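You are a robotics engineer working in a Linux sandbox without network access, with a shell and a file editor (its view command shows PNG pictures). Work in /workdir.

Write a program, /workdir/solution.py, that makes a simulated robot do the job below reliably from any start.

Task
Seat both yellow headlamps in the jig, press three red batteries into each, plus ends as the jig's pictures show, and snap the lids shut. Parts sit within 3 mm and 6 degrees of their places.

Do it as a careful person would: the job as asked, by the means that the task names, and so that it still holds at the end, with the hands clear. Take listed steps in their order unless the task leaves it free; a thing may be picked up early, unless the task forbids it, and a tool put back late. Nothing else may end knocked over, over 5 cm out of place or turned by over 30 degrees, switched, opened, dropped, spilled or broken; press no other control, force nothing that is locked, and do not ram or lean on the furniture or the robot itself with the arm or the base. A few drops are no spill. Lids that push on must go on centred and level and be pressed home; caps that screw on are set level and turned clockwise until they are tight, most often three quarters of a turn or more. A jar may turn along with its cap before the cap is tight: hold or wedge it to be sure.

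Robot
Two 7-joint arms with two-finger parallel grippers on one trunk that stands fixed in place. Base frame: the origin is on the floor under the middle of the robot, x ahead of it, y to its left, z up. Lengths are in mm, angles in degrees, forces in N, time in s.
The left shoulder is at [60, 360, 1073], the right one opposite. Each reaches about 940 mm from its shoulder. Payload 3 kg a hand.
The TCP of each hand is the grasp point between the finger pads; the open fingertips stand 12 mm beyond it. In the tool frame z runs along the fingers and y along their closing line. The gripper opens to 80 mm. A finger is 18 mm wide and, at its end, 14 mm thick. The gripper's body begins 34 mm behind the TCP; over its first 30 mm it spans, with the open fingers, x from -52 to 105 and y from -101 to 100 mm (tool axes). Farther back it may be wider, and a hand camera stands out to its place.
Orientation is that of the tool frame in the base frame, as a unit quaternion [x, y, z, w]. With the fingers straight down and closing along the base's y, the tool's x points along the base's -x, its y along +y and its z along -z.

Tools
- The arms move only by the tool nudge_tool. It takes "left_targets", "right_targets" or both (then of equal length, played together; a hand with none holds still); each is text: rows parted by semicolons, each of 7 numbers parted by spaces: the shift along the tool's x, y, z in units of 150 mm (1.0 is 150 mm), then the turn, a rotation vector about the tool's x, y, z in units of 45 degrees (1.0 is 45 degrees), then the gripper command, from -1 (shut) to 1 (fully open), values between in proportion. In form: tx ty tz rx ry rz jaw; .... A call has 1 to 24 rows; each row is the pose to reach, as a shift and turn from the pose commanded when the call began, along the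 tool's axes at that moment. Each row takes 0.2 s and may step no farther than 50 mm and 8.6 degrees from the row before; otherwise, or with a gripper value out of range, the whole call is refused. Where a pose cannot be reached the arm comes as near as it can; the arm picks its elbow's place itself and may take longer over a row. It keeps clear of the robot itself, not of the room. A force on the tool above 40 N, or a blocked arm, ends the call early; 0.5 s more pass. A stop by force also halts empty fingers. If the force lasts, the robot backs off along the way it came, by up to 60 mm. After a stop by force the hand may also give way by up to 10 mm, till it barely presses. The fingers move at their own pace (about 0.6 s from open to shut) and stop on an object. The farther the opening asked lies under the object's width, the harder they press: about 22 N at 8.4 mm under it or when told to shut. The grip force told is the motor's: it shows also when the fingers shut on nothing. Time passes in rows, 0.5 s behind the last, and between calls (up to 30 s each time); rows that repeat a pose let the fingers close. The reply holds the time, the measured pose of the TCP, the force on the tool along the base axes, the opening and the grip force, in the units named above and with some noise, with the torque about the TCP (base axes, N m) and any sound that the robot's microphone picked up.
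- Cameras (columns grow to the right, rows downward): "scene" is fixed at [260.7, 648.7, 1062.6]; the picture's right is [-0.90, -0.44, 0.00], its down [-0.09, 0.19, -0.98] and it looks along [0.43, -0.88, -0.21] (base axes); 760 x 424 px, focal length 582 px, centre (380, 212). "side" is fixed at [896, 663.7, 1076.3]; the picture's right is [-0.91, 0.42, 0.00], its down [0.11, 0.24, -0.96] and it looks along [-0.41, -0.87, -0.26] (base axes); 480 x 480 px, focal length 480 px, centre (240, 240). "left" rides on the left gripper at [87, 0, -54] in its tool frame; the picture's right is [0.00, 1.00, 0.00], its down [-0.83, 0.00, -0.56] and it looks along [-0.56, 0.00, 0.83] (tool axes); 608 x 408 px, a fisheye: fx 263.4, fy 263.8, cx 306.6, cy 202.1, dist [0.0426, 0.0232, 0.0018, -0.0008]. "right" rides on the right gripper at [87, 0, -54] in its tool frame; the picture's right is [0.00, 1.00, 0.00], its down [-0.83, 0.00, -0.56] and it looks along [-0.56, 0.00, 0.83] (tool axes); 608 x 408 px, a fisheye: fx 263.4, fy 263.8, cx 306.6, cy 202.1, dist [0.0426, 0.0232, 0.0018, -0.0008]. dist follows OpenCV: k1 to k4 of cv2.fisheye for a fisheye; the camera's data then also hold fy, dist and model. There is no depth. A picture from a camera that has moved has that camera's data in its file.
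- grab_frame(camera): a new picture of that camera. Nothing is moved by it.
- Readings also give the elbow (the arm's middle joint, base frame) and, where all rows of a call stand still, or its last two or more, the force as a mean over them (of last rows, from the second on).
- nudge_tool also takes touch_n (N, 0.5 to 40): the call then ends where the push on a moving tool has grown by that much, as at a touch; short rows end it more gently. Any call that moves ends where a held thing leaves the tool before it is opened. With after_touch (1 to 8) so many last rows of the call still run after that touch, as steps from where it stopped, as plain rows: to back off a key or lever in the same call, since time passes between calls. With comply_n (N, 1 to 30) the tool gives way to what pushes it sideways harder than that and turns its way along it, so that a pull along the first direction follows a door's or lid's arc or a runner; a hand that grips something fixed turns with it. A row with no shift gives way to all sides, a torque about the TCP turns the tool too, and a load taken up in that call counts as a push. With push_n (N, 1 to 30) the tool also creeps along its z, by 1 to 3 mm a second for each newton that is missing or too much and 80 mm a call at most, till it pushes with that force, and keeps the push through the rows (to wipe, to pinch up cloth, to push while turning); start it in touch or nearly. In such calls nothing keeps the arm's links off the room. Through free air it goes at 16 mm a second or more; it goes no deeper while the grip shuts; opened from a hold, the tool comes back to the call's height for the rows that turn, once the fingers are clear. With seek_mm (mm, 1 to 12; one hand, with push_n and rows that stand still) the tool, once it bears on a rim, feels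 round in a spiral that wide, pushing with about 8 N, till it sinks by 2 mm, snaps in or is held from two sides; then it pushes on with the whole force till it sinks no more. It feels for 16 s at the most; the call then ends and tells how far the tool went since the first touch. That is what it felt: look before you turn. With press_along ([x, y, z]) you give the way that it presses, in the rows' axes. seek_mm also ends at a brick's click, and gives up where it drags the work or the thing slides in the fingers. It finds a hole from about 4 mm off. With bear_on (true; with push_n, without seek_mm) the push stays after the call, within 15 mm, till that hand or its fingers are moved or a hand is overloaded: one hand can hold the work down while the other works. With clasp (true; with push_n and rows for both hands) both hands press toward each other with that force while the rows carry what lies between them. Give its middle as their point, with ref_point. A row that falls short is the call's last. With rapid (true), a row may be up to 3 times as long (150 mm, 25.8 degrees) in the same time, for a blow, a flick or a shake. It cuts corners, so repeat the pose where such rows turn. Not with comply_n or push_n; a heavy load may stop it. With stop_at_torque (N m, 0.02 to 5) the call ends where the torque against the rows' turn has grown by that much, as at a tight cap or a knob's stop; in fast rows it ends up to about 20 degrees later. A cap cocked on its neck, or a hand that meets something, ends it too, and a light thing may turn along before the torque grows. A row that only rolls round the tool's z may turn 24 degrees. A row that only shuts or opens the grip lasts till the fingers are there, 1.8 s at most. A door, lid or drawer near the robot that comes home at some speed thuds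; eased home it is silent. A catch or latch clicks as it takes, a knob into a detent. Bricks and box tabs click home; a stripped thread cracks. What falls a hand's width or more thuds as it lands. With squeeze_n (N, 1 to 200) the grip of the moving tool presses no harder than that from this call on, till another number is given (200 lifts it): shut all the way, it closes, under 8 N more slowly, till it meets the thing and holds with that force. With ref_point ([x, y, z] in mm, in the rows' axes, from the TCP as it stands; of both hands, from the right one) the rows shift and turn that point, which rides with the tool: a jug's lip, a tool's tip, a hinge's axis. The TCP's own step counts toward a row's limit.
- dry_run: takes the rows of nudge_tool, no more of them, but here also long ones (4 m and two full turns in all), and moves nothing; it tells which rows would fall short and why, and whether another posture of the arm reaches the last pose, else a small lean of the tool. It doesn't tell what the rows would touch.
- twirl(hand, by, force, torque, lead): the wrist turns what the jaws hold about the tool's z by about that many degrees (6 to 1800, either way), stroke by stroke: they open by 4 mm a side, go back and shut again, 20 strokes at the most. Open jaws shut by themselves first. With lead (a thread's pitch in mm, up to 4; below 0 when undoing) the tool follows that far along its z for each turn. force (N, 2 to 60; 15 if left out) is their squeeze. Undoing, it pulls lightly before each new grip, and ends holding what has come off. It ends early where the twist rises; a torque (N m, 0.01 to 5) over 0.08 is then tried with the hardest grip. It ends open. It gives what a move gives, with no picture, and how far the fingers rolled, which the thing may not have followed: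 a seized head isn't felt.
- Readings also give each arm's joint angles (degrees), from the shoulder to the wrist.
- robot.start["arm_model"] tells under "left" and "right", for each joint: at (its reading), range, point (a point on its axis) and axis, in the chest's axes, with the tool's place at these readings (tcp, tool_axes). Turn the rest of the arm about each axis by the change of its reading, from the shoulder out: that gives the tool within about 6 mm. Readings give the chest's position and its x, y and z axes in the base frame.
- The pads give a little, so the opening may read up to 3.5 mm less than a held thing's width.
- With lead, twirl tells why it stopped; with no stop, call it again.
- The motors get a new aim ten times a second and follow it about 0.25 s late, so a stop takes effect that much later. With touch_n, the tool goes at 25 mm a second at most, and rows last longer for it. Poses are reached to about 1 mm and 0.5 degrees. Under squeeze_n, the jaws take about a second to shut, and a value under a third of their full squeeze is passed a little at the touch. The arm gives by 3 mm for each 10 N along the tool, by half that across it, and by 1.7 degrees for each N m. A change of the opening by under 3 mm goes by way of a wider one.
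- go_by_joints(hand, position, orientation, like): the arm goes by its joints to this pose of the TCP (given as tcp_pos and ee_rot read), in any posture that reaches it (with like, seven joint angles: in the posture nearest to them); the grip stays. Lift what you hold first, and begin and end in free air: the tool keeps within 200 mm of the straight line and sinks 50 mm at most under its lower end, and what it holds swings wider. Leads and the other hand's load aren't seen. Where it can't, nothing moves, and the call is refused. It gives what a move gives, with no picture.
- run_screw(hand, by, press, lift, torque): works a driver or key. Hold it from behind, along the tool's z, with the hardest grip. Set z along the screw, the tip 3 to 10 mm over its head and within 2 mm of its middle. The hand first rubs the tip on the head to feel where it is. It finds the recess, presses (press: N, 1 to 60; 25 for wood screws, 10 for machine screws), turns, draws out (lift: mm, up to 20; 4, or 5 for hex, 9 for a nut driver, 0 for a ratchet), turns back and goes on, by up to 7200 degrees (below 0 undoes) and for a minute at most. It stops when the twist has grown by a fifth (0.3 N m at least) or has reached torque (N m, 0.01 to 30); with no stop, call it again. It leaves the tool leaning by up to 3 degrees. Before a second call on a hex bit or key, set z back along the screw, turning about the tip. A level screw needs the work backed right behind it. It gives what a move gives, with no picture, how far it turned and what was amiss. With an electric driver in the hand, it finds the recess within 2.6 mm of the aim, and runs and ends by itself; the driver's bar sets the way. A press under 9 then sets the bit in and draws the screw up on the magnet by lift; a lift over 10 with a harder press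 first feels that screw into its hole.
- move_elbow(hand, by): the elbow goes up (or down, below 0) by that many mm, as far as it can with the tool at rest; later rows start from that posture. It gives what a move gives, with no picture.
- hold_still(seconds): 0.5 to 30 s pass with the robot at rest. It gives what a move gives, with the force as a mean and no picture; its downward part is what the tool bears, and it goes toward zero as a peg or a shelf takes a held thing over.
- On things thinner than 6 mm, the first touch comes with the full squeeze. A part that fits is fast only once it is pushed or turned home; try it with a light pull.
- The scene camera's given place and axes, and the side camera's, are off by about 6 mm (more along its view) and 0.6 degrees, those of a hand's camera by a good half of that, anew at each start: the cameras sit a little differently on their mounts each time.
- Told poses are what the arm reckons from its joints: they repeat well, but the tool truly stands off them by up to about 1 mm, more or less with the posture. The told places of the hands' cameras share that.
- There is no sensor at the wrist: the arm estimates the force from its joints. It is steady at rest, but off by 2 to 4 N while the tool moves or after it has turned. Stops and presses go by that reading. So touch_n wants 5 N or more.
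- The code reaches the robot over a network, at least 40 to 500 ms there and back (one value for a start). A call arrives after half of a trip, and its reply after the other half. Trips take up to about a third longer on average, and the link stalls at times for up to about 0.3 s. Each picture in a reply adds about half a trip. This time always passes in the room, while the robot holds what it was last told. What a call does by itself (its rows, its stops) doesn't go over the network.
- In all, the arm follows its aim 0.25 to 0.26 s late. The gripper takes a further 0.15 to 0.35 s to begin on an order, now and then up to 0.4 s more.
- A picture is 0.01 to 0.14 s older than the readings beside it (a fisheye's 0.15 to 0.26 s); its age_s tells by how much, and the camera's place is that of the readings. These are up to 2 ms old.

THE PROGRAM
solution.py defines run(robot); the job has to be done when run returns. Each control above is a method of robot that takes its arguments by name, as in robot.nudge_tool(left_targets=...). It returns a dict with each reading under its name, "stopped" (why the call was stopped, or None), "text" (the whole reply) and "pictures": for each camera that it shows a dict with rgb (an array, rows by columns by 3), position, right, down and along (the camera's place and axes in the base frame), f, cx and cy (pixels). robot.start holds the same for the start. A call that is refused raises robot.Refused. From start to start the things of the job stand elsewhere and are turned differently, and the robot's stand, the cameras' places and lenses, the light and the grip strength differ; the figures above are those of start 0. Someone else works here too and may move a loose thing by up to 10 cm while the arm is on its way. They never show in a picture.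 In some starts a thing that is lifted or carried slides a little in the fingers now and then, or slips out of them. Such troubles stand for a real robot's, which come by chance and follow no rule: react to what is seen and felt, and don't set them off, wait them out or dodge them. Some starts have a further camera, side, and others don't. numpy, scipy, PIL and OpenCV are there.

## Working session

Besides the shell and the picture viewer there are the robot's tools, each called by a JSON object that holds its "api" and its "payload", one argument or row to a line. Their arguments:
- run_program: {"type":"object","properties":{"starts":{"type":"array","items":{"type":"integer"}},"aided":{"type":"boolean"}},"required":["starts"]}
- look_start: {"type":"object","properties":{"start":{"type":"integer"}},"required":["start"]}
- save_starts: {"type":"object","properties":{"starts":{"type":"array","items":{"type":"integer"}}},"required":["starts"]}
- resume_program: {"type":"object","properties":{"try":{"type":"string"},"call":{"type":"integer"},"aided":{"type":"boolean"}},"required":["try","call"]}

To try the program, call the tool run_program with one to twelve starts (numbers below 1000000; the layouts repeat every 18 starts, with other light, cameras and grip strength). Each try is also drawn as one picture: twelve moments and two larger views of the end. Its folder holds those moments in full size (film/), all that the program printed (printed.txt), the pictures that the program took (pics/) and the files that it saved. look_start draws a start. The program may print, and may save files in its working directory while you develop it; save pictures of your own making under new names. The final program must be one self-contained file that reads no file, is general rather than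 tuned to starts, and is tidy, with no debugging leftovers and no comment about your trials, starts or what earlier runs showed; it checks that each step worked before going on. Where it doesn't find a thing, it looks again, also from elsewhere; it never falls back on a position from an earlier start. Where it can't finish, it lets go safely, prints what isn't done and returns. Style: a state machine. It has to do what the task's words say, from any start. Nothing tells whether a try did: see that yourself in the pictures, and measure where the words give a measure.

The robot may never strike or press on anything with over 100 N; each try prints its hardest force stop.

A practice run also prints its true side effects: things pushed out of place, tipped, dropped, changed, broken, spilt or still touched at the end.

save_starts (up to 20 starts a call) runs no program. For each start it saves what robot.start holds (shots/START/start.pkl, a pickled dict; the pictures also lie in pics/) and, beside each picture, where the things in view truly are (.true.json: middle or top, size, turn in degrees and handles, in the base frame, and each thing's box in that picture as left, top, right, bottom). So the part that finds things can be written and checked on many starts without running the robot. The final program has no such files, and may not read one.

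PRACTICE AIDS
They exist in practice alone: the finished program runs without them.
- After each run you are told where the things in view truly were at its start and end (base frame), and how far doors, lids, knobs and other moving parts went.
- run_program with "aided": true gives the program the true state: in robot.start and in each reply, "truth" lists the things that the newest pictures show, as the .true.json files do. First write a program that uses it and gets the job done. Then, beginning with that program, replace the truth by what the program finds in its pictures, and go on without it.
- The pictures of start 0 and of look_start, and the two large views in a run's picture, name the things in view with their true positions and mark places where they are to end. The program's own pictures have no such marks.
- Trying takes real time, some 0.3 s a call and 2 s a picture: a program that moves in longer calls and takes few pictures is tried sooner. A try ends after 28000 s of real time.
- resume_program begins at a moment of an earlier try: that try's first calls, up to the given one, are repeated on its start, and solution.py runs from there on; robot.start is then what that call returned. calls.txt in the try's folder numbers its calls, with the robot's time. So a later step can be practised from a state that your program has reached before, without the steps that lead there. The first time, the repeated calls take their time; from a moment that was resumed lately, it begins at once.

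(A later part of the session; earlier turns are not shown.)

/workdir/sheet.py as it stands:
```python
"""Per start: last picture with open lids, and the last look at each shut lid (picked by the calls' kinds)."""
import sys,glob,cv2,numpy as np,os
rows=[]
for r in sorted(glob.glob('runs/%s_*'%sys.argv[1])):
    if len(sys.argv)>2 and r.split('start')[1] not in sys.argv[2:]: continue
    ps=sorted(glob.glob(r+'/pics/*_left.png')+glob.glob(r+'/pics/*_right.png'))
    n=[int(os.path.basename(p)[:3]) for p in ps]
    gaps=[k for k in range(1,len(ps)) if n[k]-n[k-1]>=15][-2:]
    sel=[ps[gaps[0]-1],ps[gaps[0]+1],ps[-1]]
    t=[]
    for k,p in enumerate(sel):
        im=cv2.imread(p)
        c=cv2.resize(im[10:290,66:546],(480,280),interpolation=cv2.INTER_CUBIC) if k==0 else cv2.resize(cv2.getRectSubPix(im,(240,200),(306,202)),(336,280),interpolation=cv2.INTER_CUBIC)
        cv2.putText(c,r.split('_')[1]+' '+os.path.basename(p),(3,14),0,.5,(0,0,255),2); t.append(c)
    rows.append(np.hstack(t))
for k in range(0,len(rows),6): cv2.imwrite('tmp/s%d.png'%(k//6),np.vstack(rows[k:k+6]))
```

{"api": "run_program", "payload": {
  "starts": [759564,578179,834014,470631,495958,981923,518712,803455,480824,952101,645130,459317]
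}}

```text
start 759564: the program ran to its end; ended at 526 s after 269 calls; force stops 0; side effects: none; picture: runs/050_start759564/film.png
truly, at the start (base frame, mm): winter headlamp middle [568.0, 119.0, 750.0], turned 82.0 degrees; lithium battery middle [723.0, -392.0, 745.0], turned -98.0 degrees; lithium battery middle [568.0, -316.0, 745.0], turned 91.0 degrees; lithium battery middle [814.0, -192.0, 756.0], turned 16.0 degrees; winter headlamp middle [783.0, 120.0, 761.0], turned -159.0 degrees; lithium battery middle [581.0, -92.0, 745.0], turned 155.0 degrees; lithium battery middle [871.0, -311.0, 745.0], turned 83.0 degrees; lithium battery middle [650.0, -260.0, 756.0], turned -170.0 degrees; winter headlamp lid middle [608.0, 113.0, 757.0], turned to 180.0 degrees (shut 0.0, open 180.0); winter headlamp lid middle [768.0, 158.0, 768.0], turned to 180.0 degrees (shut 0.0, open 180.0); battery contact spring middle [576.0, 95.0, 757.0], slid to -0.0 (shut 0.0, open 3.0); battery contact spring middle [553.0, 98.0, 757.0], slid to -0.0 (shut 0.0, open 3.0); headlamp button middle [546.0, 122.0, 749.0], slid to -0.0 (shut 0.0, open 2.0); lamp jig middle [718.0, -80.0, 762.0], turned -90.0 degrees; lamp kit board middle [725.0, -100.0, 751.0], turned -90.0 degrees; headlamp leaflet middle [952.0, -63.0, 873.0], turned -91.0 degrees
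truly, at the end (base frame, mm): winter headlamp middle [735.0, -129.0, 777.0], turned 90.0 degrees; lithium battery middle [747.0, -30.0, 782.0], turned 90.0 degrees; lithium battery middle [724.0, -30.0, 782.0], turned 90.0 degrees; lithium battery middle [735.0, -130.0, 782.0], turned -90.0 degrees; winter headlamp middle [735.0, -31.0, 777.0], turned 90.0 degrees; lithium battery middle [747.0, -128.0, 782.0], turned 90.0 degrees; lithium battery middle [723.0, -128.0, 782.0], turned 90.0 degrees; headlamp button middle [714.0, -129.0, 776.0], slid to -0.0 (shut 0.0, open 2.0); winter headlamp lid middle [735.0, -129.0, 792.0], turned to -0.0 degrees (shut 0.0, open 180.0)
truly, parts that move: winter headlamp lid turns from 0 (shut) to 180 (open) degrees: 180 at the start, 180 to 180 on the way, 180 at the end; winter headlamp lid turns from 0 (shut) to 180 (open) degrees: 180 at the start, 180 to 180 on the way, 180 at the end; battery contact spring slides from 0 (shut) to 3 (open) mm: -0 at the start, -0 to 1.6 on the way, 1.4 at the end; headlamp button slides from 0 (shut) to 2 (open) mm: -0 at the start, -0 to -0 on the way, -0 at the end; winter headlamp lid turns from 0 (shut) to 180 (open) degrees: 180 at the start, -0 to 180 on the way, -0 at the end; winter headlamp lid turns from 0 (shut) to 180 (open) degrees: 180 at the start, 180 to 180 on the way, 180 at the end; winter headlamp lid turns from 0 (shut) to 180 (open) degrees: 180 at the start, 180 to 180 on the way, 180 at the end; winter headlamp lid turns from 0 (shut) to 180 (open) degrees: 180 at the start, 180 to 180 on the way, 180 at the end
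A battery is moved to a handier spot.
A headlamp is seated.
A headlamp is seated.
A battery is pressed in.
A battery is pressed in.
A battery is pressed in.
A battery is moved to a handier spot.
A battery is pressed in.
A battery is pressed in.
A battery is pressed in.
A lid is snapped shut.
A lid is snapped shut.
Both headlamps are loaded and shut.

start 578179: the program ran to its end; ended at 579 s after 299 calls; force stops 0; side effects: none; picture: runs/050_start578179/film.png
truly, at the start (base frame, mm): winter headlamp middle [571.0, 156.0, 750.0], turned 50.0 degrees; lithium battery middle [799.0, 186.0, 756.0], turned 120.0 degrees; lithium battery middle [818.0, -189.0, 745.0], turned 149.0 degrees; lithium battery middle [817.0, 117.0, 756.0], turned 147.0 degrees; winter headlamp middle [635.0, 379.0, 751.0], turned -22.0 degrees; lithium battery middle [795.0, -140.0, 756.0], turned 138.0 degrees; lithium battery middle [591.0, -144.0, 745.0], turned 125.0 degrees; lithium battery middle [679.0, -187.0, 745.0], turned -141.0 degrees; winter headlamp lid middle [619.0, 341.0, 758.0], turned to 180.0 degrees (shut 0.0, open 180.0); battery contact spring middle [656.0, 371.0, 757.0], slid to -0.0 (shut 0.0, open 3.0); headlamp button middle [643.0, 399.0, 749.0], slid to -0.0 (shut 0.0, open 2.0); headlamp button middle [554.0, 170.0, 749.0], slid to -0.0 (shut 0.0, open 2.0); battery contact spring middle [547.0, 146.0, 757.0], slid to -0.0 (shut 0.0, open 3.0); battery contact spring middle [565.0, 131.0, 757.0], slid to -0.0 (shut 0.0, open 3.0); winter headlamp lid middle [602.0, 130.0, 757.0], turned to 180.0 degrees (shut 0.0, open 180.0); lamp jig middle [718.0, 120.0, 762.0], turned -90.0 degrees
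truly, at the end (base frame, mm): winter headlamp middle [736.0, 171.0, 777.0], turned 90.0 degrees; lithium battery middle [748.0, 71.0, 782.0], turned 90.0 degrees; lithium battery middle [724.0, 172.0, 782.0], turned 90.0 degrees; lithium battery middle [736.0, 69.0, 782.0], turned -90.0 degrees; winter headlamp middle [736.0, 70.0, 777.0], turned 90.0 degrees; lithium battery middle [723.0, 71.0, 782.0], turned 90.0 degrees; lithium battery middle [748.0, 172.0, 782.0], turned 90.0 degrees; lithium battery middle [736.0, 170.0, 782.0], turned -90.0 degrees; headlamp button middle [715.0, 171.0, 776.0], slid to -0.0 (shut 0.0, open 2.0); winter headlamp lid middle [735.0, 171.0, 792.0], turned to -0.0 degrees (shut 0.0, open 180.0); door middle [100.0, -572.0, 999.0], turned to 0.0 degrees (shut 0.0, open 100.0); lamp jig middle [718.0, 120.0, 762.0], turned -90.0 degrees
truly, parts that move: winter headlamp lid turns from 0 (shut) to 180 (open) degrees: 180 at the start, 180 to 180 on the way, 180 at the end; battery contact spring slides from 0 (shut) to 3 (open) mm: -0 at the start, -0 to 1.6 on the way, 1.4 at the end; headlamp button slides from 0 (shut) to 2 (open) mm: -0 at the start, -0 to -0 on the way, -0 at the end; winter headlamp lid turns from 0 (shut) to 180 (open) degrees: 180 at the start, 180 to 180 on the way, 180 at the end; winter headlamp lid turns from 0 (shut) to 180 (open) degrees: 180 at the start, -0 to 180 on the way, -0 at the end; winter headlamp lid turns from 0 (shut) to 180 (open) degrees: 180 at the start, 180 to 180 on the way, 180 at the end; winter headlamp lid turns from 0 (shut) to 180 (open) degrees: 180 at the start, 180 to 180 on the way, 180 at the end; winter headlamp lid turns from 0 (shut) to 180 (open) degrees: 180 at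 the start, 180 to 180 on the way, 180 at the end
A battery is moved to a handier spot.
A battery is moved to a handier spot.
A headlamp is seated.
A headlamp is seated.
A battery is pressed in.
A battery is moved to a handier spot.
A battery is pressed in.
A battery is pressed in.
A battery is no longer where it was seen.
A battery is pressed in.
A battery is pressed in.
A battery is pressed in.
A lid is snapped shut.
A lid is snapped shut.
Both headlamps are loaded and shut.

start 834014: the program ran to its end; ended at 583 s after 302 calls; force stops 0; side effects: none; picture: runs/050_start834014/film.png
truly, at the start (base frame, mm): winter headlamp middle [804.0, 209.0, 759.0], turned 142.0 degrees; lithium battery middle [756.0, -260.0, 756.0], turned -105.0 degrees; lithium battery middle [914.0, -275.0, 745.0], turned -92.0 degrees; lithium battery middle [624.0, -29.0, 745.0], turned -95.0 degrees; winter headlamp middle [682.0, 224.0, 756.0], turned 164.0 degrees; lithium battery middle [652.0, -155.0, 745.0], turned -105.0 degrees; lithium battery middle [857.0, -1.0, 756.0], turned -93.0 degrees; lithium battery middle [799.0, -323.0, 745.0], turned 143.0 degrees; door middle [150.0, -722.0, 999.0], turned to 0.0 degrees (shut 0.0, open 100.0); headlamp button middle [676.0, 204.0, 761.0], slid to -0.0 (shut 0.0, open 2.0); winter headlamp lid middle [694.0, 263.0, 750.0], turned to 179.7 degrees (shut 0.0, open 180.0); headlamp button middle [791.0, 193.0, 762.0], slid to -0.0 (shut 0.0, open 2.0); winter headlamp lid middle [831.0, 242.0, 755.0], turned to 180.0 degrees (shut 0.0, open 180.0); lamp jig middle [768.0, -30.0, 762.0], turned -90.0 degrees
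truly, at the end (base frame, mm): winter headlamp middle [786.0, 20.0, 777.0], turned 90.0 degrees; lithium battery middle [773.0, -78.0, 782.0], turned 90.0 degrees; lithium battery middle [797.0, -78.0, 783.0], turned 90.0 degrees; lithium battery middle [785.0, -79.0, 782.0], turned -90.0 degrees; winter headlamp middle [785.0, -79.0, 777.0], turned 90.0 degrees; lithium battery middle [785.0, 19.0, 782.0], turned -90.0 degrees; lithium battery middle [773.0, 20.0, 782.0], turned 90.0 degrees; lithium battery middle [798.0, 20.0, 782.0], turned 90.0 degrees
truly, parts that move: door turns from 0 (shut) to 100 (open) degrees: 0 at the start, 0 to 0 on the way, 0 at the end; headlamp button slides from 0 (shut) to 2 (open) mm: -0 at the start, -0 to -0 on the way, -0 at the end; winter headlamp lid turns from 0 (shut) to 180 (open) degrees: 179.7 at the start, 179.7 to 179.7 on the way, 179.7 at the end; winter headlamp lid turns from 0 (shut) to 180 (open) degrees: 180 at the start, 180 to 180 on the way, 180 at the end; battery contact spring slides from 0 (shut) to 3 (open) mm: -0 at the start, -0 to 1.6 on the way, 1.4 at the end; winter headlamp lid turns from 0 (shut) to 180 (open) degrees: 180 at the start, -0 to 180 on the way, 34.3 at the end; winter headlamp lid turns from 0 (shut) to 180 (open) degrees: 180 at the start, 180 to 180 on the way, 180 at the end; winter headlamp lid turns from 0 (shut) to 180 (open) degrees: 180 at the start, 180 to 180 on the way, 180 at the end
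A battery is moved to a handier spot.
A headlamp is seated.
A headlamp is seated.
A battery is pressed in.
A battery is pressed in.
A battery is pressed in.
A battery is pressed in.
Drawing a battery clear of its neighbours.
A battery is pressed in.
A battery is moved to a handier spot.
A battery is pressed in.
A lid is snapped shut.
A lid is snapped shut.
Both headlamps are loaded and shut.

start 470631: the program ran to its end; ended at 477 s after 241 calls; force stops 0; side effects: none; picture: runs/050_start470631/film.png
truly, at the start (base frame, mm): winter headlamp middle [615.0, -13.0, 760.0], turned -111.0 degrees; lithium battery middle [640.0, -243.0, 756.0], turned -40.0 degrees; lithium battery middle [702.0, -244.0, 756.0], turned 179.0 degrees; lithium battery middle [582.0, -188.0, 745.0], turned 90.0 degrees; winter headlamp middle [732.0, 278.0, 756.0], turned -89.0 degrees; lithium battery middle [693.0, -285.0, 745.0], turned -12.0 degrees; lithium battery middle [754.0, -298.0, 745.0], turned -66.0 degrees; lithium battery middle [596.0, -114.0, 745.0], turned -86.0 degrees; winter headlamp lid middle [690.0, 278.0, 762.0], turned to 180.0 degrees (shut 0.0, open 180.0); winter headlamp lid middle [577.0, 3.0, 753.0], turned to 179.9 degrees (shut 0.0, open 180.0); headlamp button middle [634.0, -21.0, 766.0], slid to -0.0 (shut 0.0, open 2.0); lamp jig middle [718.0, 20.0, 762.0], turned -90.0 degrees; lamp kit board middle [725.0, 0.0, 751.0], turned -90.0 degrees
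truly, at the end (base frame, mm): winter headlamp middle [736.0, -30.0, 777.0], turned 90.0 degrees; lithium battery middle [736.0, 69.0, 782.0], turned -90.0 degrees; lithium battery middle [724.0, -29.0, 782.0], turned 90.0 degrees; lithium battery middle [748.0, -29.0, 782.0], turned 90.0 degrees; winter headlamp middle [736.0, 70.0, 777.0], turned 90.0 degrees; lithium battery middle [723.0, 71.0, 782.0], turned 90.0 degrees; lithium battery middle [748.0, 71.0, 782.0], turned 90.0 degrees; lithium battery middle [735.0, -31.0, 782.0], turned -90.0 degrees
truly, parts that move: winter headlamp lid turns from 0 (shut) to 180 (open) degrees: 180 at the start, 180 to 180 on the way, 180 at the end; winter headlamp lid turns from 0 (shut) to 180 (open) degrees: 179.9 at the start, 179.9 to 179.9 on the way, 179.9 at the end; headlamp button slides from 0 (shut) to 2 (open) mm: -0 at the start, -0 to -0 on the way, -0 at the end; battery contact spring slides from 0 (shut) to 3 (open) mm: -0 at the start, -0 to 1.6 on the way, 1.4 at the end; winter headlamp lid turns from 0 (shut) to 180 (open) degrees: 179.9 at the start, -0 to 180 on the way, -0 at the end; winter headlamp lid turns from 0 (shut) to 180 (open) degrees: 180 at the start, 180 to 180 on the way, 180 at the end; winter headlamp lid turns from 0 (shut) to 180 (open) degrees: 180 at the start, 180 to 180 on the way, 180 at the end; winter headlamp lid turns from 0 (shut) to 180 (open) degrees: 180 at the start, -0 to 180 on the way, -0 at the end
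A headlamp is seated.
A headlamp is seated.
A battery is pressed in.
A battery is pressed in.
A battery is pressed in.
A battery is pressed in.
A battery is pressed in.
A battery is pressed in.
A lid is snapped shut.
A lid is snapped shut.
Both headlamps are loaded and shut.

start 495958: the program ran to its end; ended at 532 s after 260 calls; force stops 0; side effects: none; picture: runs/050_start495958/film.png
truly, at the start (base frame, mm): winter headlamp middle [644.0, 279.0, 756.0], turned 63.0 degrees; lithium battery middle [661.0, -298.0, 745.0], turned -28.0 degrees; lithium battery middle [563.0, 53.0, 745.0], turned -176.0 degrees; lithium battery middle [600.0, -120.0, 745.0], turned 82.0 degrees; winter headlamp middle [823.0, 258.0, 759.0], turned -159.0 degrees; lithium battery middle [705.0, -159.0, 756.0], turned 142.0 degrees; lithium battery middle [601.0, -266.0, 745.0], turned -51.0 degrees; lithium battery middle [623.0, -175.0, 756.0], turned 53.0 degrees; lamp jig middle [718.0, 20.0, 762.0], turned -90.0 degrees; lamp kit board middle [725.0, 0.0, 751.0], turned -90.0 degrees; headlamp button middle [625.0, 289.0, 755.0], slid to -0.0 (shut 0.0, open 2.0); battery contact spring middle [655.0, 301.0, 757.0], slid to -0.0 (shut 0.0, open 3.0); winter headlamp lid middle [682.0, 262.0, 763.0], turned to 180.0 degrees (shut 0.0, open 180.0); headlamp leaflet middle [963.0, -73.0, 873.0], turned -93.0 degrees; winter headlamp lid middle [807.0, 296.0, 752.0], turned to 179.7 degrees (shut 0.0, open 180.0); headlamp button middle [831.0, 239.0, 764.0], slid to -0.0 (shut 0.0, open 2.0)
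truly, at the end (base frame, mm): winter headlamp middle [735.0, 71.0, 777.0], turned 90.0 degrees; lithium battery middle [747.0, 71.0, 782.0], turned 90.0 degrees; lithium battery middle [736.0, -30.0, 782.0], turned -90.0 degrees; lithium battery middle [736.0, 70.0, 782.0], turned -90.0 degrees; winter headlamp middle [736.0, -30.0, 777.0], turned 90.0 degrees; lithium battery middle [724.0, -29.0, 782.0], turned 90.0 degrees; lithium battery middle [747.0, -29.0, 782.0], turned 90.0 degrees; lithium battery middle [723.0, 71.0, 782.0], turned 90.0 degrees
truly, parts that move: headlamp button slides from 0 (shut) to 2 (open) mm: -0 at the start, -0 to -0 on the way, -0 at the end; battery contact spring slides from 0 (shut) to 3 (open) mm: -0 at the start, -0 to 1.6 on the way, 1.4 at the end; winter headlamp lid turns from 0 (shut) to 180 (open) degrees: 180 at the start, 180 to 180 on the way, 180 at the end; winter headlamp lid turns from 0 (shut) to 180 (open) degrees: 179.7 at the start, 179.4 to 179.7 on the way, 179.4 at the end; winter headlamp lid turns from 0 (shut) to 180 (open) degrees: 180 at the start, -0 to 180 on the way, -0 at the end; winter headlamp lid turns from 0 (shut) to 180 (open) degrees: 179.5 at the start, 179.5 to 179.5 on the way, 179.5 at the end; winter headlamp lid turns from 0 (shut) to 180 (open) degrees: 179.8 at the start, -0 to 180 on the way, -0 at the end; winter headlamp lid turns from 0 (shut) to 180 (open) degrees: 180 at the start, 180 to 180 on the way, 180 at the end
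A lamp is no longer where it was seen.
A headlamp is seated.
A headlamp is seated.
A battery is pressed in.
A battery is moved to a handier spot.
A battery is pressed in.
A battery is pressed in.
A battery is pressed in.
A battery is pressed in.
A battery is pressed in.
A lid is snapped shut.
A lid is snapped shut.
Both headlamps are loaded and shut.

start 981923: the program ran to its end; ended at 579 s after 274 calls; force stops 0; side effects: none; picture: runs/050_start981923/film.png
truly, at the start (base frame, mm): winter headlamp middle [653.0, 227.0, 761.0], turned 116.0 degrees; lithium battery middle [580.0, 50.0, 745.0], turned 147.0 degrees; lithium battery middle [823.0, -212.0, 756.0], turned -98.0 degrees; lithium battery middle [702.0, -262.0, 745.0], turned 5.0 degrees; winter headlamp middle [792.0, 260.0, 758.0], turned 13.0 degrees; lithium battery middle [644.0, -272.0, 745.0], turned 1.0 degrees; lithium battery middle [621.0, -94.0, 756.0], turned 23.0 degrees; lithium battery middle [818.0, -19.0, 756.0], turned -166.0 degrees; headlamp button middle [634.0, 218.0, 760.0], slid to -0.0 (shut 0.0, open 2.0); battery contact spring middle [653.0, 201.0, 768.0], slid to -0.0 (shut 0.0, open 3.0); battery contact spring middle [674.0, 212.0, 768.0], slid to -0.0 (shut 0.0, open 3.0); winter headlamp lid middle [690.0, 245.0, 768.0], turned to 180.0 degrees (shut 0.0, open 180.0); winter headlamp lid middle [802.0, 225.0, 779.0], turned to 180.0 degrees (shut 0.0, open 180.0); lamp jig middle [718.0, 20.0, 762.0], turned -90.0 degrees; lamp kit board middle [725.0, 0.0, 751.0], turned -90.0 degrees; headlamp button middle [786.0, 278.0, 749.0], slid to -0.0 (shut 0.0, open 2.0)
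truly, at the end (base frame, mm): winter headlamp middle [735.0, 71.0, 777.0], turned 90.0 degrees; lithium battery middle [735.0, -30.0, 782.0], turned -90.0 degrees; lithium battery middle [735.0, 70.0, 782.0], turned -90.0 degrees; lithium battery middle [723.0, 71.0, 782.0], turned 90.0 degrees; winter headlamp middle [735.0, -30.0, 777.0], turned 90.0 degrees; lithium battery middle [747.0, 71.0, 782.0], turned 90.0 degrees; lithium battery middle [723.0, -29.0, 782.0], turned 90.0 degrees; lithium battery middle [747.0, -29.0, 782.0], turned 90.0 degrees
truly, parts that move: headlamp button slides from 0 (shut) to 2 (open) mm: -0 at the start, -0 to -0 on the way, -0 at the end; battery contact spring slides from 0 (shut) to 3 (open) mm: -0 at the start, -0 to 1.6 on the way, 1.4 at the end; winter headlamp lid turns from 0 (shut) to 180 (open) degrees: 180 at the start, 180 to 180 on the way, 180 at the end; winter headlamp lid turns from 0 (shut) to 180 (open) degrees: 180 at the start, 180 to 180 on the way, 180 at the end; winter headlamp lid turns from 0 (shut) to 180 (open) degrees: 180 at the start, -0 to 180 on the way, -0 at the end; winter headlamp lid turns from 0 (shut) to 180 (open) degrees: 180 at the start, 180 to 180 on the way, 180 at the end; winter headlamp lid turns from 0 (shut) to 180 (open) degrees: 180 at the start, 180 to 180 on the way, 180 at the end; winter headlamp lid turns from 0 (shut) to 180 (open) degrees: 180 at the start, 180 to 180 on the way, 180 at the end
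A battery is moved to a handier spot.
Setback in LOOK: no arm can get at the lamp
A headlamp is seated.
A headlamp is seated.
A battery is pressed in.
A battery is pressed in.
A battery is pressed in.
A battery is pressed in.
Drawing a battery clear of its neighbours.
A battery is pressed in.
A battery is pressed in.
A lid is snapped shut.
A lid is snapped shut.
Both headlamps are loaded and shut.

start 518712: the program ran to its end; ended at 510 s after 273 calls; force stops 0; side effects: none; picture: runs/050_start518712/film.png
truly, at the start (base frame, mm): winter headlamp middle [777.0, 277.0, 750.0], turned -169.0 degrees; lithium battery middle [586.0, 161.0, 745.0], turned -147.0 degrees; lithium battery middle [591.0, -82.0, 745.0], turned 75.0 degrees; lithium battery middle [819.0, -126.0, 756.0], turned -105.0 degrees; winter headlamp middle [646.0, 286.0, 751.0], turned -119.0 degrees; lithium battery middle [746.0, -297.0, 745.0], turned 158.0 degrees; lithium battery middle [821.0, -262.0, 745.0], turned 9.0 degrees; lithium battery middle [739.0, -230.0, 756.0], turned -103.0 degrees; winter headlamp lid middle [610.0, 306.0, 757.0], turned to 180.0 degrees (shut 0.0, open 180.0); winter headlamp lid middle [769.0, 317.0, 757.0], turned to 180.0 degrees (shut 0.0, open 180.0); lamp jig middle [717.0, 20.0, 762.0], turned -90.0 degrees; lamp kit board middle [725.0, 0.0, 751.0], turned -90.0 degrees
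truly, at the end (base frame, mm): winter headlamp middle [736.0, 70.0, 777.0], turned 90.0 degrees; lithium battery middle [735.0, -30.0, 782.0], turned -90.0 degrees; lithium battery middle [747.0, -29.0, 782.0], turned 90.0 degrees; lithium battery middle [723.0, -29.0, 782.0], turned 90.0 degrees; winter headlamp middle [735.0, -30.0, 777.0], turned 90.0 degrees; lithium battery middle [748.0, 71.0, 782.0], turned 90.0 degrees; lithium battery middle [724.0, 71.0, 782.0], turned 90.0 degrees; lithium battery middle [736.0, 70.0, 782.0], turned -90.0 degrees
truly, parts that move: winter headlamp lid turns from 0 (shut) to 180 (open) degrees: 180 at the start, 180 to 180 on the way, 180 at the end; winter headlamp lid turns from 0 (shut) to 180 (open) degrees: 180 at the start, 180 to 180 on the way, 180 at the end; headlamp button slides from 0 (shut) to 2 (open) mm: -0 at the start, -0 to -0 on the way, -0 at the end; battery contact spring slides from 0 (shut) to 3 (open) mm: -0 at the start, -0 to 1.6 on the way, 1.4 at the end; winter headlamp lid turns from 0 (shut) to 180 (open) degrees: 180 at the start, -0 to 180 on the way, -0 at the end; winter headlamp lid turns from 0 (shut) to 180 (open) degrees: 180 at the start, 180 to 180 on the way, 180 at the end; winter headlamp lid turns from 0 (shut) to 180 (open) degrees: 180 at the start, -0 to 180 on the way, -0 at the end; winter headlamp lid turns from 0 (shut) to 180 (open) degrees: 180 at the start, 180 to 180 on the way, 180 at the end
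A battery is moved to a handier spot.
A headlamp is seated.
A headlamp is seated.
A battery is moved to a handier spot.
A battery is pressed in.
A battery is pressed in.
A battery is pressed in.
A battery is no longer where it was seen.
A battery is pressed in.
A battery is pressed in.
A battery is pressed in.
A lid is snapped shut.
A lid is snapped shut.
Both headlamps are loaded and shut.

start 803455: the program ran to its end; ended at 452 s after 249 calls; force stops 0; side effects: none; picture: runs/050_start803455/film.png
truly, at the start (base frame, mm): winter headlamp middle [617.0, 80.0, 761.0], turned 46.0 degrees; lithium battery middle [623.0, -74.0, 756.0], turned 25.0 degrees; lithium battery middle [825.0, -304.0, 756.0], turned 75.0 degrees; lithium battery middle [712.0, 56.0, 756.0], turned -33.0 degrees; winter headlamp middle [804.0, 96.0, 761.0], turned 177.0 degrees; lithium battery middle [637.0, -194.0, 756.0], turned -61.0 degrees; lithium battery middle [590.0, -185.0, 745.0], turned 54.0 degrees; lithium battery middle [770.0, -389.0, 745.0], turned -110.0 degrees; headlamp button middle [602.0, 95.0, 760.0], slid to -0.0 (shut 0.0, open 2.0); battery contact spring middle [633.0, 97.0, 768.0], slid to -0.0 (shut 0.0, open 3.0); winter headlamp lid middle [646.0, 51.0, 768.0], turned to 180.0 degrees (shut 0.0, open 180.0); winter headlamp lid middle [806.0, 137.0, 768.0], turned to 180.0 degrees (shut 0.0, open 180.0); headlamp button middle [803.0, 75.0, 760.0], slid to -0.0 (shut 0.0, open 2.0); lamp jig middle [718.0, -80.0, 762.0], turned -90.0 degrees; lamp kit board middle [725.0, -100.0, 751.0], turned -90.0 degrees
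truly, at the end (base frame, mm): winter headlamp middle [736.0, -129.0, 777.0], turned 90.0 degrees; lithium battery middle [724.0, -128.0, 782.0], turned 90.0 degrees; lithium battery middle [724.0, -29.0, 782.0], turned 90.0 degrees; lithium battery middle [736.0, -30.0, 782.0], turned -90.0 degrees; winter headlamp middle [736.0, -29.0, 777.0], turned 90.0 degrees; lithium battery middle [736.0, -129.0, 782.0], turned -90.0 degrees; lithium battery middle [748.0, -128.0, 782.0], turned 90.0 degrees; lithium battery middle [747.0, -29.0, 782.0], turned 90.0 degrees; battery contact spring middle [724.0, -153.0, 784.0], slid to 1.4 (shut 0.0, open 3.0); headlamp button middle [715.0, -129.0, 776.0], slid to -0.0 (shut 0.0, open 2.0); winter headlamp lid middle [735.0, -129.0, 792.0], turned to -0.0 degrees (shut 0.0, open 180.0); battery contact spring middle [748.0, -153.0, 784.0], slid to 1.4 (shut 0.0, open 3.0)
truly, parts that move: headlamp button slides from 0 (shut) to 2 (open) mm: -0 at the start, -0 to -0 on the way, -0 at the end; battery contact spring slides from 0 (shut) to 3 (open) mm: -0 at the start, -0 to 1.6 on the way, 1.4 at the end; winter headlamp lid turns from 0 (shut) to 180 (open) degrees: 180 at the start, 180 to 180 on the way, 180 at the end; winter headlamp lid turns from 0 (shut) to 180 (open) degrees: 180 at the start, 180 to 180 on the way, 180 at the end; winter headlamp lid turns from 0 (shut) to 180 (open) degrees: 180 at the start, -0 to 180 on the way, -0 at the end; winter headlamp lid turns from 0 (shut) to 180 (open) degrees: 180 at the start, 180 to 180 on the way, 180 at the end; winter headlamp lid turns from 0 (shut) to 180 (open) degrees: 180 at the start, 180 to 180 on the way, 180 at the end; winter headlamp lid turns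 from 0 (shut) to 180 (open) degrees: 180 at the start, 180 to 180 on the way, 180 at the end
A headlamp is seated.
A headlamp is seated.
A battery is pressed in.
A battery is pressed in.
A battery is pressed in.
A battery is pressed in.
A battery is pressed in.
A battery is moved to a handier spot.
A battery is pressed in.
A lid is snapped shut.
A lid is snapped shut.
Both headlamps are loaded and shut.

start 480824: the program ran to its end; ended at 569 s after 268 calls; force stops 1, the hardest at 40 N; side effects: none; picture: runs/050_start480824/film.png
truly, at the start (base frame, mm): winter headlamp middle [654.0, 170.0, 761.0], turned 46.0 degrees; lithium battery middle [560.0, -68.0, 745.0], turned 76.0 degrees; lithium battery middle [584.0, 1.0, 745.0], turned -92.0 degrees; lithium battery middle [604.0, -64.0, 751.0], turned 163.0 degrees; winter headlamp middle [791.0, 193.0, 761.0], turned 24.0 degrees; lithium battery middle [588.0, -115.0, 745.0], turned 20.0 degrees; lithium battery middle [825.0, -296.0, 756.0], turned -179.0 degrees; lithium battery middle [590.0, -178.0, 745.0], turned 72.0 degrees; headlamp button middle [639.0, 185.0, 760.0], slid to -0.0 (shut 0.0, open 2.0); battery contact spring middle [670.0, 187.0, 768.0], slid to -0.0 (shut 0.0, open 3.0); winter headlamp lid middle [684.0, 141.0, 768.0], turned to 180.0 degrees (shut 0.0, open 180.0); lamp jig middle [718.0, -30.0, 762.0], turned -90.0 degrees; lamp kit board middle [725.0, -50.0, 751.0], turned -90.0 degrees; headlamp button middle [782.0, 212.0, 760.0], slid to -0.0 (shut 0.0, open 2.0); winter headlamp lid middle [808.0, 155.0, 768.0], turned to 180.0 degrees (shut 0.0, open 180.0); headlamp leaflet middle [973.0, -10.0, 873.0], turned -95.0 degrees
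truly, at the end (base frame, mm): winter headlamp middle [735.0, 19.0, 777.0], turned 90.0 degrees; lithium battery middle [736.0, 18.0, 782.0], turned -90.0 degrees; winter headlamp middle [735.0, -80.0, 777.0], turned 90.0 degrees; lithium battery middle [735.0, -81.0, 782.0], turned -90.0 degrees; lithium battery middle [723.0, -79.0, 782.0], turned 90.0 degrees; lithium battery middle [748.0, -79.0, 782.0], turned 90.0 degrees
truly, parts that move: headlamp button slides from 0 (shut) to 2 (open) mm: -0 at the start, -0 to -0 on the way, -0 at the end; battery contact spring slides from 0 (shut) to 3 (open) mm: -0 at the start, -0 to 1.6 on the way, 1.4 at the end; winter headlamp lid turns from 0 (shut) to 180 (open) degrees: 180 at the start, 180 to 180 on the way, 180 at the end; winter headlamp lid turns from 0 (shut) to 180 (open) degrees: 180 at the start, 180 to 180 on the way, 180 at the end; winter headlamp lid turns from 0 (shut) to 180 (open) degrees: 180 at the start, 31.3 to 180 on the way, 31.6 at the end; winter headlamp lid turns from 0 (shut) to 180 (open) degrees: 180 at the start, 180 to 180 on the way, 180 at the end; winter headlamp lid turns from 0 (shut) to 180 (open) degrees: 180 at the start, 180 to 180 on the way, 180 at the end; winter headlamp lid turns from 0 (shut) to 180 (open) degrees: 180 at the start, 180 to 180 on the way, 180 at the end
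A headlamp is seated.
A headlamp is seated.
A battery is moved to a handier spot.
A battery is pressed in.
A battery is pressed in.
A battery is pressed in.
A battery is moved to a handier spot.
A battery is pressed in.
A battery is pressed in.
A battery is pressed in.
A lid is snapped shut.
A lid is snapped shut.
Both headlamps are loaded and shut.

start 952101: the program ran to its end; ended at 566 s after 265 calls; force stops 0; side effects: none; picture: runs/050_start952101/film.png
truly, at the start (base frame, mm): winter headlamp middle [668.0, 274.0, 750.0], turned 63.0 degrees; lithium battery middle [665.0, 77.0, 745.0], turned 48.0 degrees; lithium battery middle [786.0, -158.0, 756.0], turned -32.0 degrees; lithium battery middle [668.0, -176.0, 745.0], turned -67.0 degrees; winter headlamp middle [816.0, 253.0, 761.0], turned 27.0 degrees; lithium battery middle [763.0, -82.0, 756.0], turned 16.0 degrees; lithium battery middle [732.0, -50.0, 756.0], turned 6.0 degrees; lithium battery middle [667.0, -40.0, 745.0], turned 58.0 degrees; headlamp button middle [649.0, 284.0, 749.0], slid to -0.0 (shut 0.0, open 2.0); winter headlamp lid middle [704.0, 255.0, 757.0], turned to 180.0 degrees (shut 0.0, open 180.0); headlamp button middle [806.0, 272.0, 760.0], slid to -0.0 (shut 0.0, open 2.0); winter headlamp lid middle [835.0, 216.0, 768.0], turned to 180.0 degrees (shut 0.0, open 180.0)
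truly, at the end (base frame, mm): winter headlamp middle [835.0, 21.0, 777.0], turned 90.0 degrees; lithium battery middle [823.0, 121.0, 782.0], turned 91.0 degrees; lithium battery middle [823.0, 22.0, 782.0], turned 90.0 degrees; lithium battery middle [847.0, 22.0, 782.0], turned 90.0 degrees; winter headlamp middle [835.0, 120.0, 777.0], turned 91.0 degrees; lithium battery middle [835.0, 20.0, 782.0], turned -90.0 degrees; lithium battery middle [835.0, 119.0, 782.0], turned -89.0 degrees; lithium battery middle [847.0, 121.0, 782.0], turned 90.0 degrees; door middle [200.0, -622.0, 999.0], turned to 0.0 degrees (shut 0.0, open 100.0)
truly, parts that move: headlamp button slides from 0 (shut) to 2 (open) mm: -0 at the start, -0 to -0 on the way, -0 at the end; winter headlamp lid turns from 0 (shut) to 180 (open) degrees: 180 at the start, 180 to 180 on the way, 180 at the end; winter headlamp lid turns from 0 (shut) to 180 (open) degrees: 180 at the start, 180 to 180 on the way, 180 at the end; door turns from 0 (shut) to 100 (open) degrees: 0 at the start, 0 to 0 on the way, 0 at the end; battery contact spring slides from 0 (shut) to 3 (open) mm: -0 at the start, -0 to 1.6 on the way, 1.4 at the end; winter headlamp lid turns from 0 (shut) to 180 (open) degrees: 180 at the start, -0 to 180 on the way, -0 at the end; winter headlamp lid turns from 0 (shut) to 180 (open) degrees: 180 at the start, 180 to 180 on the way, 180 at the end; winter headlamp lid turns from 0 (shut) to 180 (open) degrees: 180 at the start, 180 to 180 on the way, 180 at the end
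A headlamp is seated.
A headlamp is seated.
A battery is pressed in.
A battery is pressed in.
A battery is pressed in.
A battery is pressed in.
A battery is moved to a handier spot.
A battery is pressed in.
A battery is pressed in.
A lid is snapped shut.
A lid is snapped shut.
Both headlamps are loaded and shut.

start 645130: the program ran to its end; ended at 585 s after 289 calls; force stops 0; side effects: none; picture: runs/050_start645130/film.png
truly, at the start (base frame, mm): winter headlamp middle [642.0, 307.0, 759.0], turned -93.0 degrees; lithium battery middle [592.0, 107.0, 745.0], turned -118.0 degrees; lithium battery middle [801.0, -213.0, 745.0], turned 3.0 degrees; lithium battery middle [718.0, -182.0, 756.0], turned 2.0 degrees; winter headlamp middle [637.0, 208.0, 762.0], turned -3.0 degrees; lithium battery middle [704.0, -104.0, 756.0], turned 69.0 degrees; lithium battery middle [568.0, -120.0, 745.0], turned 93.0 degrees; lithium battery middle [598.0, -2.0, 745.0], turned -142.0 degrees; battery contact spring middle [641.0, 288.0, 773.0], slid to -0.0 (shut 0.0, open 3.0); winter headlamp lid middle [601.0, 312.0, 765.0], turned to 180.0 degrees (shut 0.0, open 180.0); headlamp button middle [638.0, 229.0, 760.0], slid to -0.0 (shut 0.0, open 2.0); winter headlamp lid middle [635.0, 167.0, 768.0], turned to 180.0 degrees (shut 0.0, open 180.0); lamp jig middle [717.0, 70.0, 762.0], turned -90.0 degrees; lamp kit board middle [725.0, 50.0, 751.0], turned -90.0 degrees
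truly, at the end (base frame, mm): winter headlamp middle [736.0, 121.0, 777.0], turned 90.0 degrees; lithium battery middle [735.0, 18.0, 782.0], turned -90.0 degrees; lithium battery middle [748.0, 122.0, 783.0], turned 90.0 degrees; lithium battery middle [724.0, 122.0, 782.0], turned 90.0 degrees; winter headlamp middle [736.0, 19.0, 777.0], turned 90.0 degrees; lithium battery middle [724.0, 20.0, 782.0], turned 90.0 degrees; lithium battery middle [736.0, 120.0, 782.0], turned -90.0 degrees; lithium battery middle [748.0, 20.0, 782.0], turned 90.0 degrees; headlamp button middle [714.0, 121.0, 776.0], slid to -0.0 (shut 0.0, open 2.0); winter headlamp lid middle [735.0, 121.0, 792.0], turned to -0.0 degrees (shut 0.0, open 180.0); door middle [100.0, -622.0, 999.0], turned to 0.0 degrees (shut 0.0, open 100.0)
truly, parts that move: battery contact spring slides from 0 (shut) to 3 (open) mm: -0 at the start, -0 to 1.6 on the way, 1.4 at the end; winter headlamp lid turns from 0 (shut) to 180 (open) degrees: 180 at the start, 180 to 180 on the way, 180 at the end; headlamp button slides from 0 (shut) to 2 (open) mm: -0 at the start, -0 to -0 on the way, -0 at the end; winter headlamp lid turns from 0 (shut) to 180 (open) degrees: 180 at the start, 180 to 180 on the way, 180 at the end; door turns from 0 (shut) to 100 (open) degrees: 0 at the start, 0 to 0 on the way, 0 at the end; winter headlamp lid turns from 0 (shut) to 180 (open) degrees: 180 at the start, -0 to 180 on the way, -0 at the end; winter headlamp lid turns from 0 (shut) to 180 (open) degrees: 180 at the start, 180 to 180 on the way, 180 at the end; winter headlamp lid turns from 0 (shut) to 180 (open) degrees: 180 at the start, 180 to 180 on the way, 180 at the end
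A headlamp is seated.
A headlamp is seated.
A battery is pressed in.
A battery is moved to a handier spot.
A battery is pressed in.
A battery is moved to a handier spot.
A battery is pressed in.
A battery is pressed in.
A battery is pressed in.
A battery is pressed in.
A lid is snapped shut.
A lid is snapped shut.
Both headlamps are loaded and shut.

start 459317: the program ran to its end; ended at 600 s after 322 calls; force stops 0; side effects: none; picture: runs/050_start459317/film.png
truly, at the start (base frame, mm): winter headlamp middle [625.0, -59.0, 750.0], turned 14.0 degrees; lithium battery middle [879.0, -142.0, 756.0], turned -105.0 degrees; lithium battery middle [640.0, 48.0, 745.0], turned 142.0 degrees; lithium battery middle [782.0, 132.0, 756.0], turned -96.0 degrees; winter headlamp middle [835.0, 238.0, 750.0], turned -120.0 degrees; lithium battery middle [748.0, -266.0, 756.0], turned -151.0 degrees; lithium battery middle [642.0, -246.0, 745.0], turned -164.0 degrees; lithium battery middle [793.0, -155.0, 756.0], turned 178.0 degrees; winter headlamp lid middle [800.0, 259.0, 757.0], turned to 180.0 degrees (shut 0.0, open 180.0); winter headlamp lid middle [635.0, -99.0, 757.0], turned to 180.0 degrees (shut 0.0, open 180.0); battery contact spring middle [605.0, -76.0, 757.0], slid to -0.0 (shut 0.0, open 3.0); headlamp button middle [620.0, -38.0, 749.0], slid to -0.0 (shut 0.0, open 2.0); lamp jig middle [767.0, -30.0, 762.0], turned -90.0 degrees; lamp kit board middle [775.0, -50.0, 751.0], turned -90.0 degrees
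truly, at the end (base frame, mm): winter headlamp middle [785.0, 19.0, 777.0], turned 90.0 degrees; lithium battery middle [785.0, -81.0, 782.0], turned -90.0 degrees; lithium battery middle [785.0, 18.0, 782.0], turned -90.0 degrees; lithium battery middle [774.0, 19.0, 782.0], turned 90.0 degrees; winter headlamp middle [786.0, -80.0, 777.0], turned 90.0 degrees; lithium battery middle [798.0, -79.0, 782.0], turned 90.0 degrees; lithium battery middle [797.0, 19.0, 782.0], turned 90.0 degrees; lithium battery middle [774.0, -79.0, 782.0], turned 90.0 degrees
truly, parts that move: winter headlamp lid turns from 0 (shut) to 180 (open) degrees: 180 at the start, 180 to 180 on the way, 180 at the end; winter headlamp lid turns from 0 (shut) to 180 (open) degrees: 180 at the start, 180 to 180 on the way, 180 at the end; battery contact spring slides from 0 (shut) to 3 (open) mm: -0 at the start, -0 to 1.6 on the way, 1.4 at the end; headlamp button slides from 0 (shut) to 2 (open) mm: -0 at the start, -0 to -0 on the way, -0 at the end; brown carton front bottom flap turns from 90 (shut) to 0 (open) degrees: 0 at the start, 0 to 0 on the way, 0 at the end; winter headlamp lid turns from 0 (shut) to 180 (open) degrees: 180 at the start, -0 to 180 on the way, 31 at the end; brown carton back bottom flap turns from 90 (shut) to 0 (open) degrees: 0 at the start, 0 to 0 on the way, 0 at the end; winter headlamp lid turns from 0 (shut) to 180 (open) degrees: 180 at the start, 180 to 180 on the way, 180 at the end
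A battery is moved to a handier spot.
A headlamp is seated.
A lamp is moved to a handier spot.
A headlamp is seated.
A battery is pressed in.
A battery is pressed in.
A battery is moved to a handier spot.
A battery is pressed in.
A battery is moved to a handier spot.
A battery is pressed in.
A battery is pressed in.
A battery is moved to a handier spot.
A battery is pressed in.
A lid is snapped shut.
A lid is snapped shut.
Both headlamps are loaded and shut.
```

```bash
cd /workdir && python sheet.py 050 && ls runs/050_start480824/film
```

```text
00_0s.png
01_32s.png
02_58s.png
03_82s.png
04_113s.png
05_145s.png
06_193s.png
07_242s.png
08_305s.png
09_382s.png
10_475s.png
11_569s.png
```

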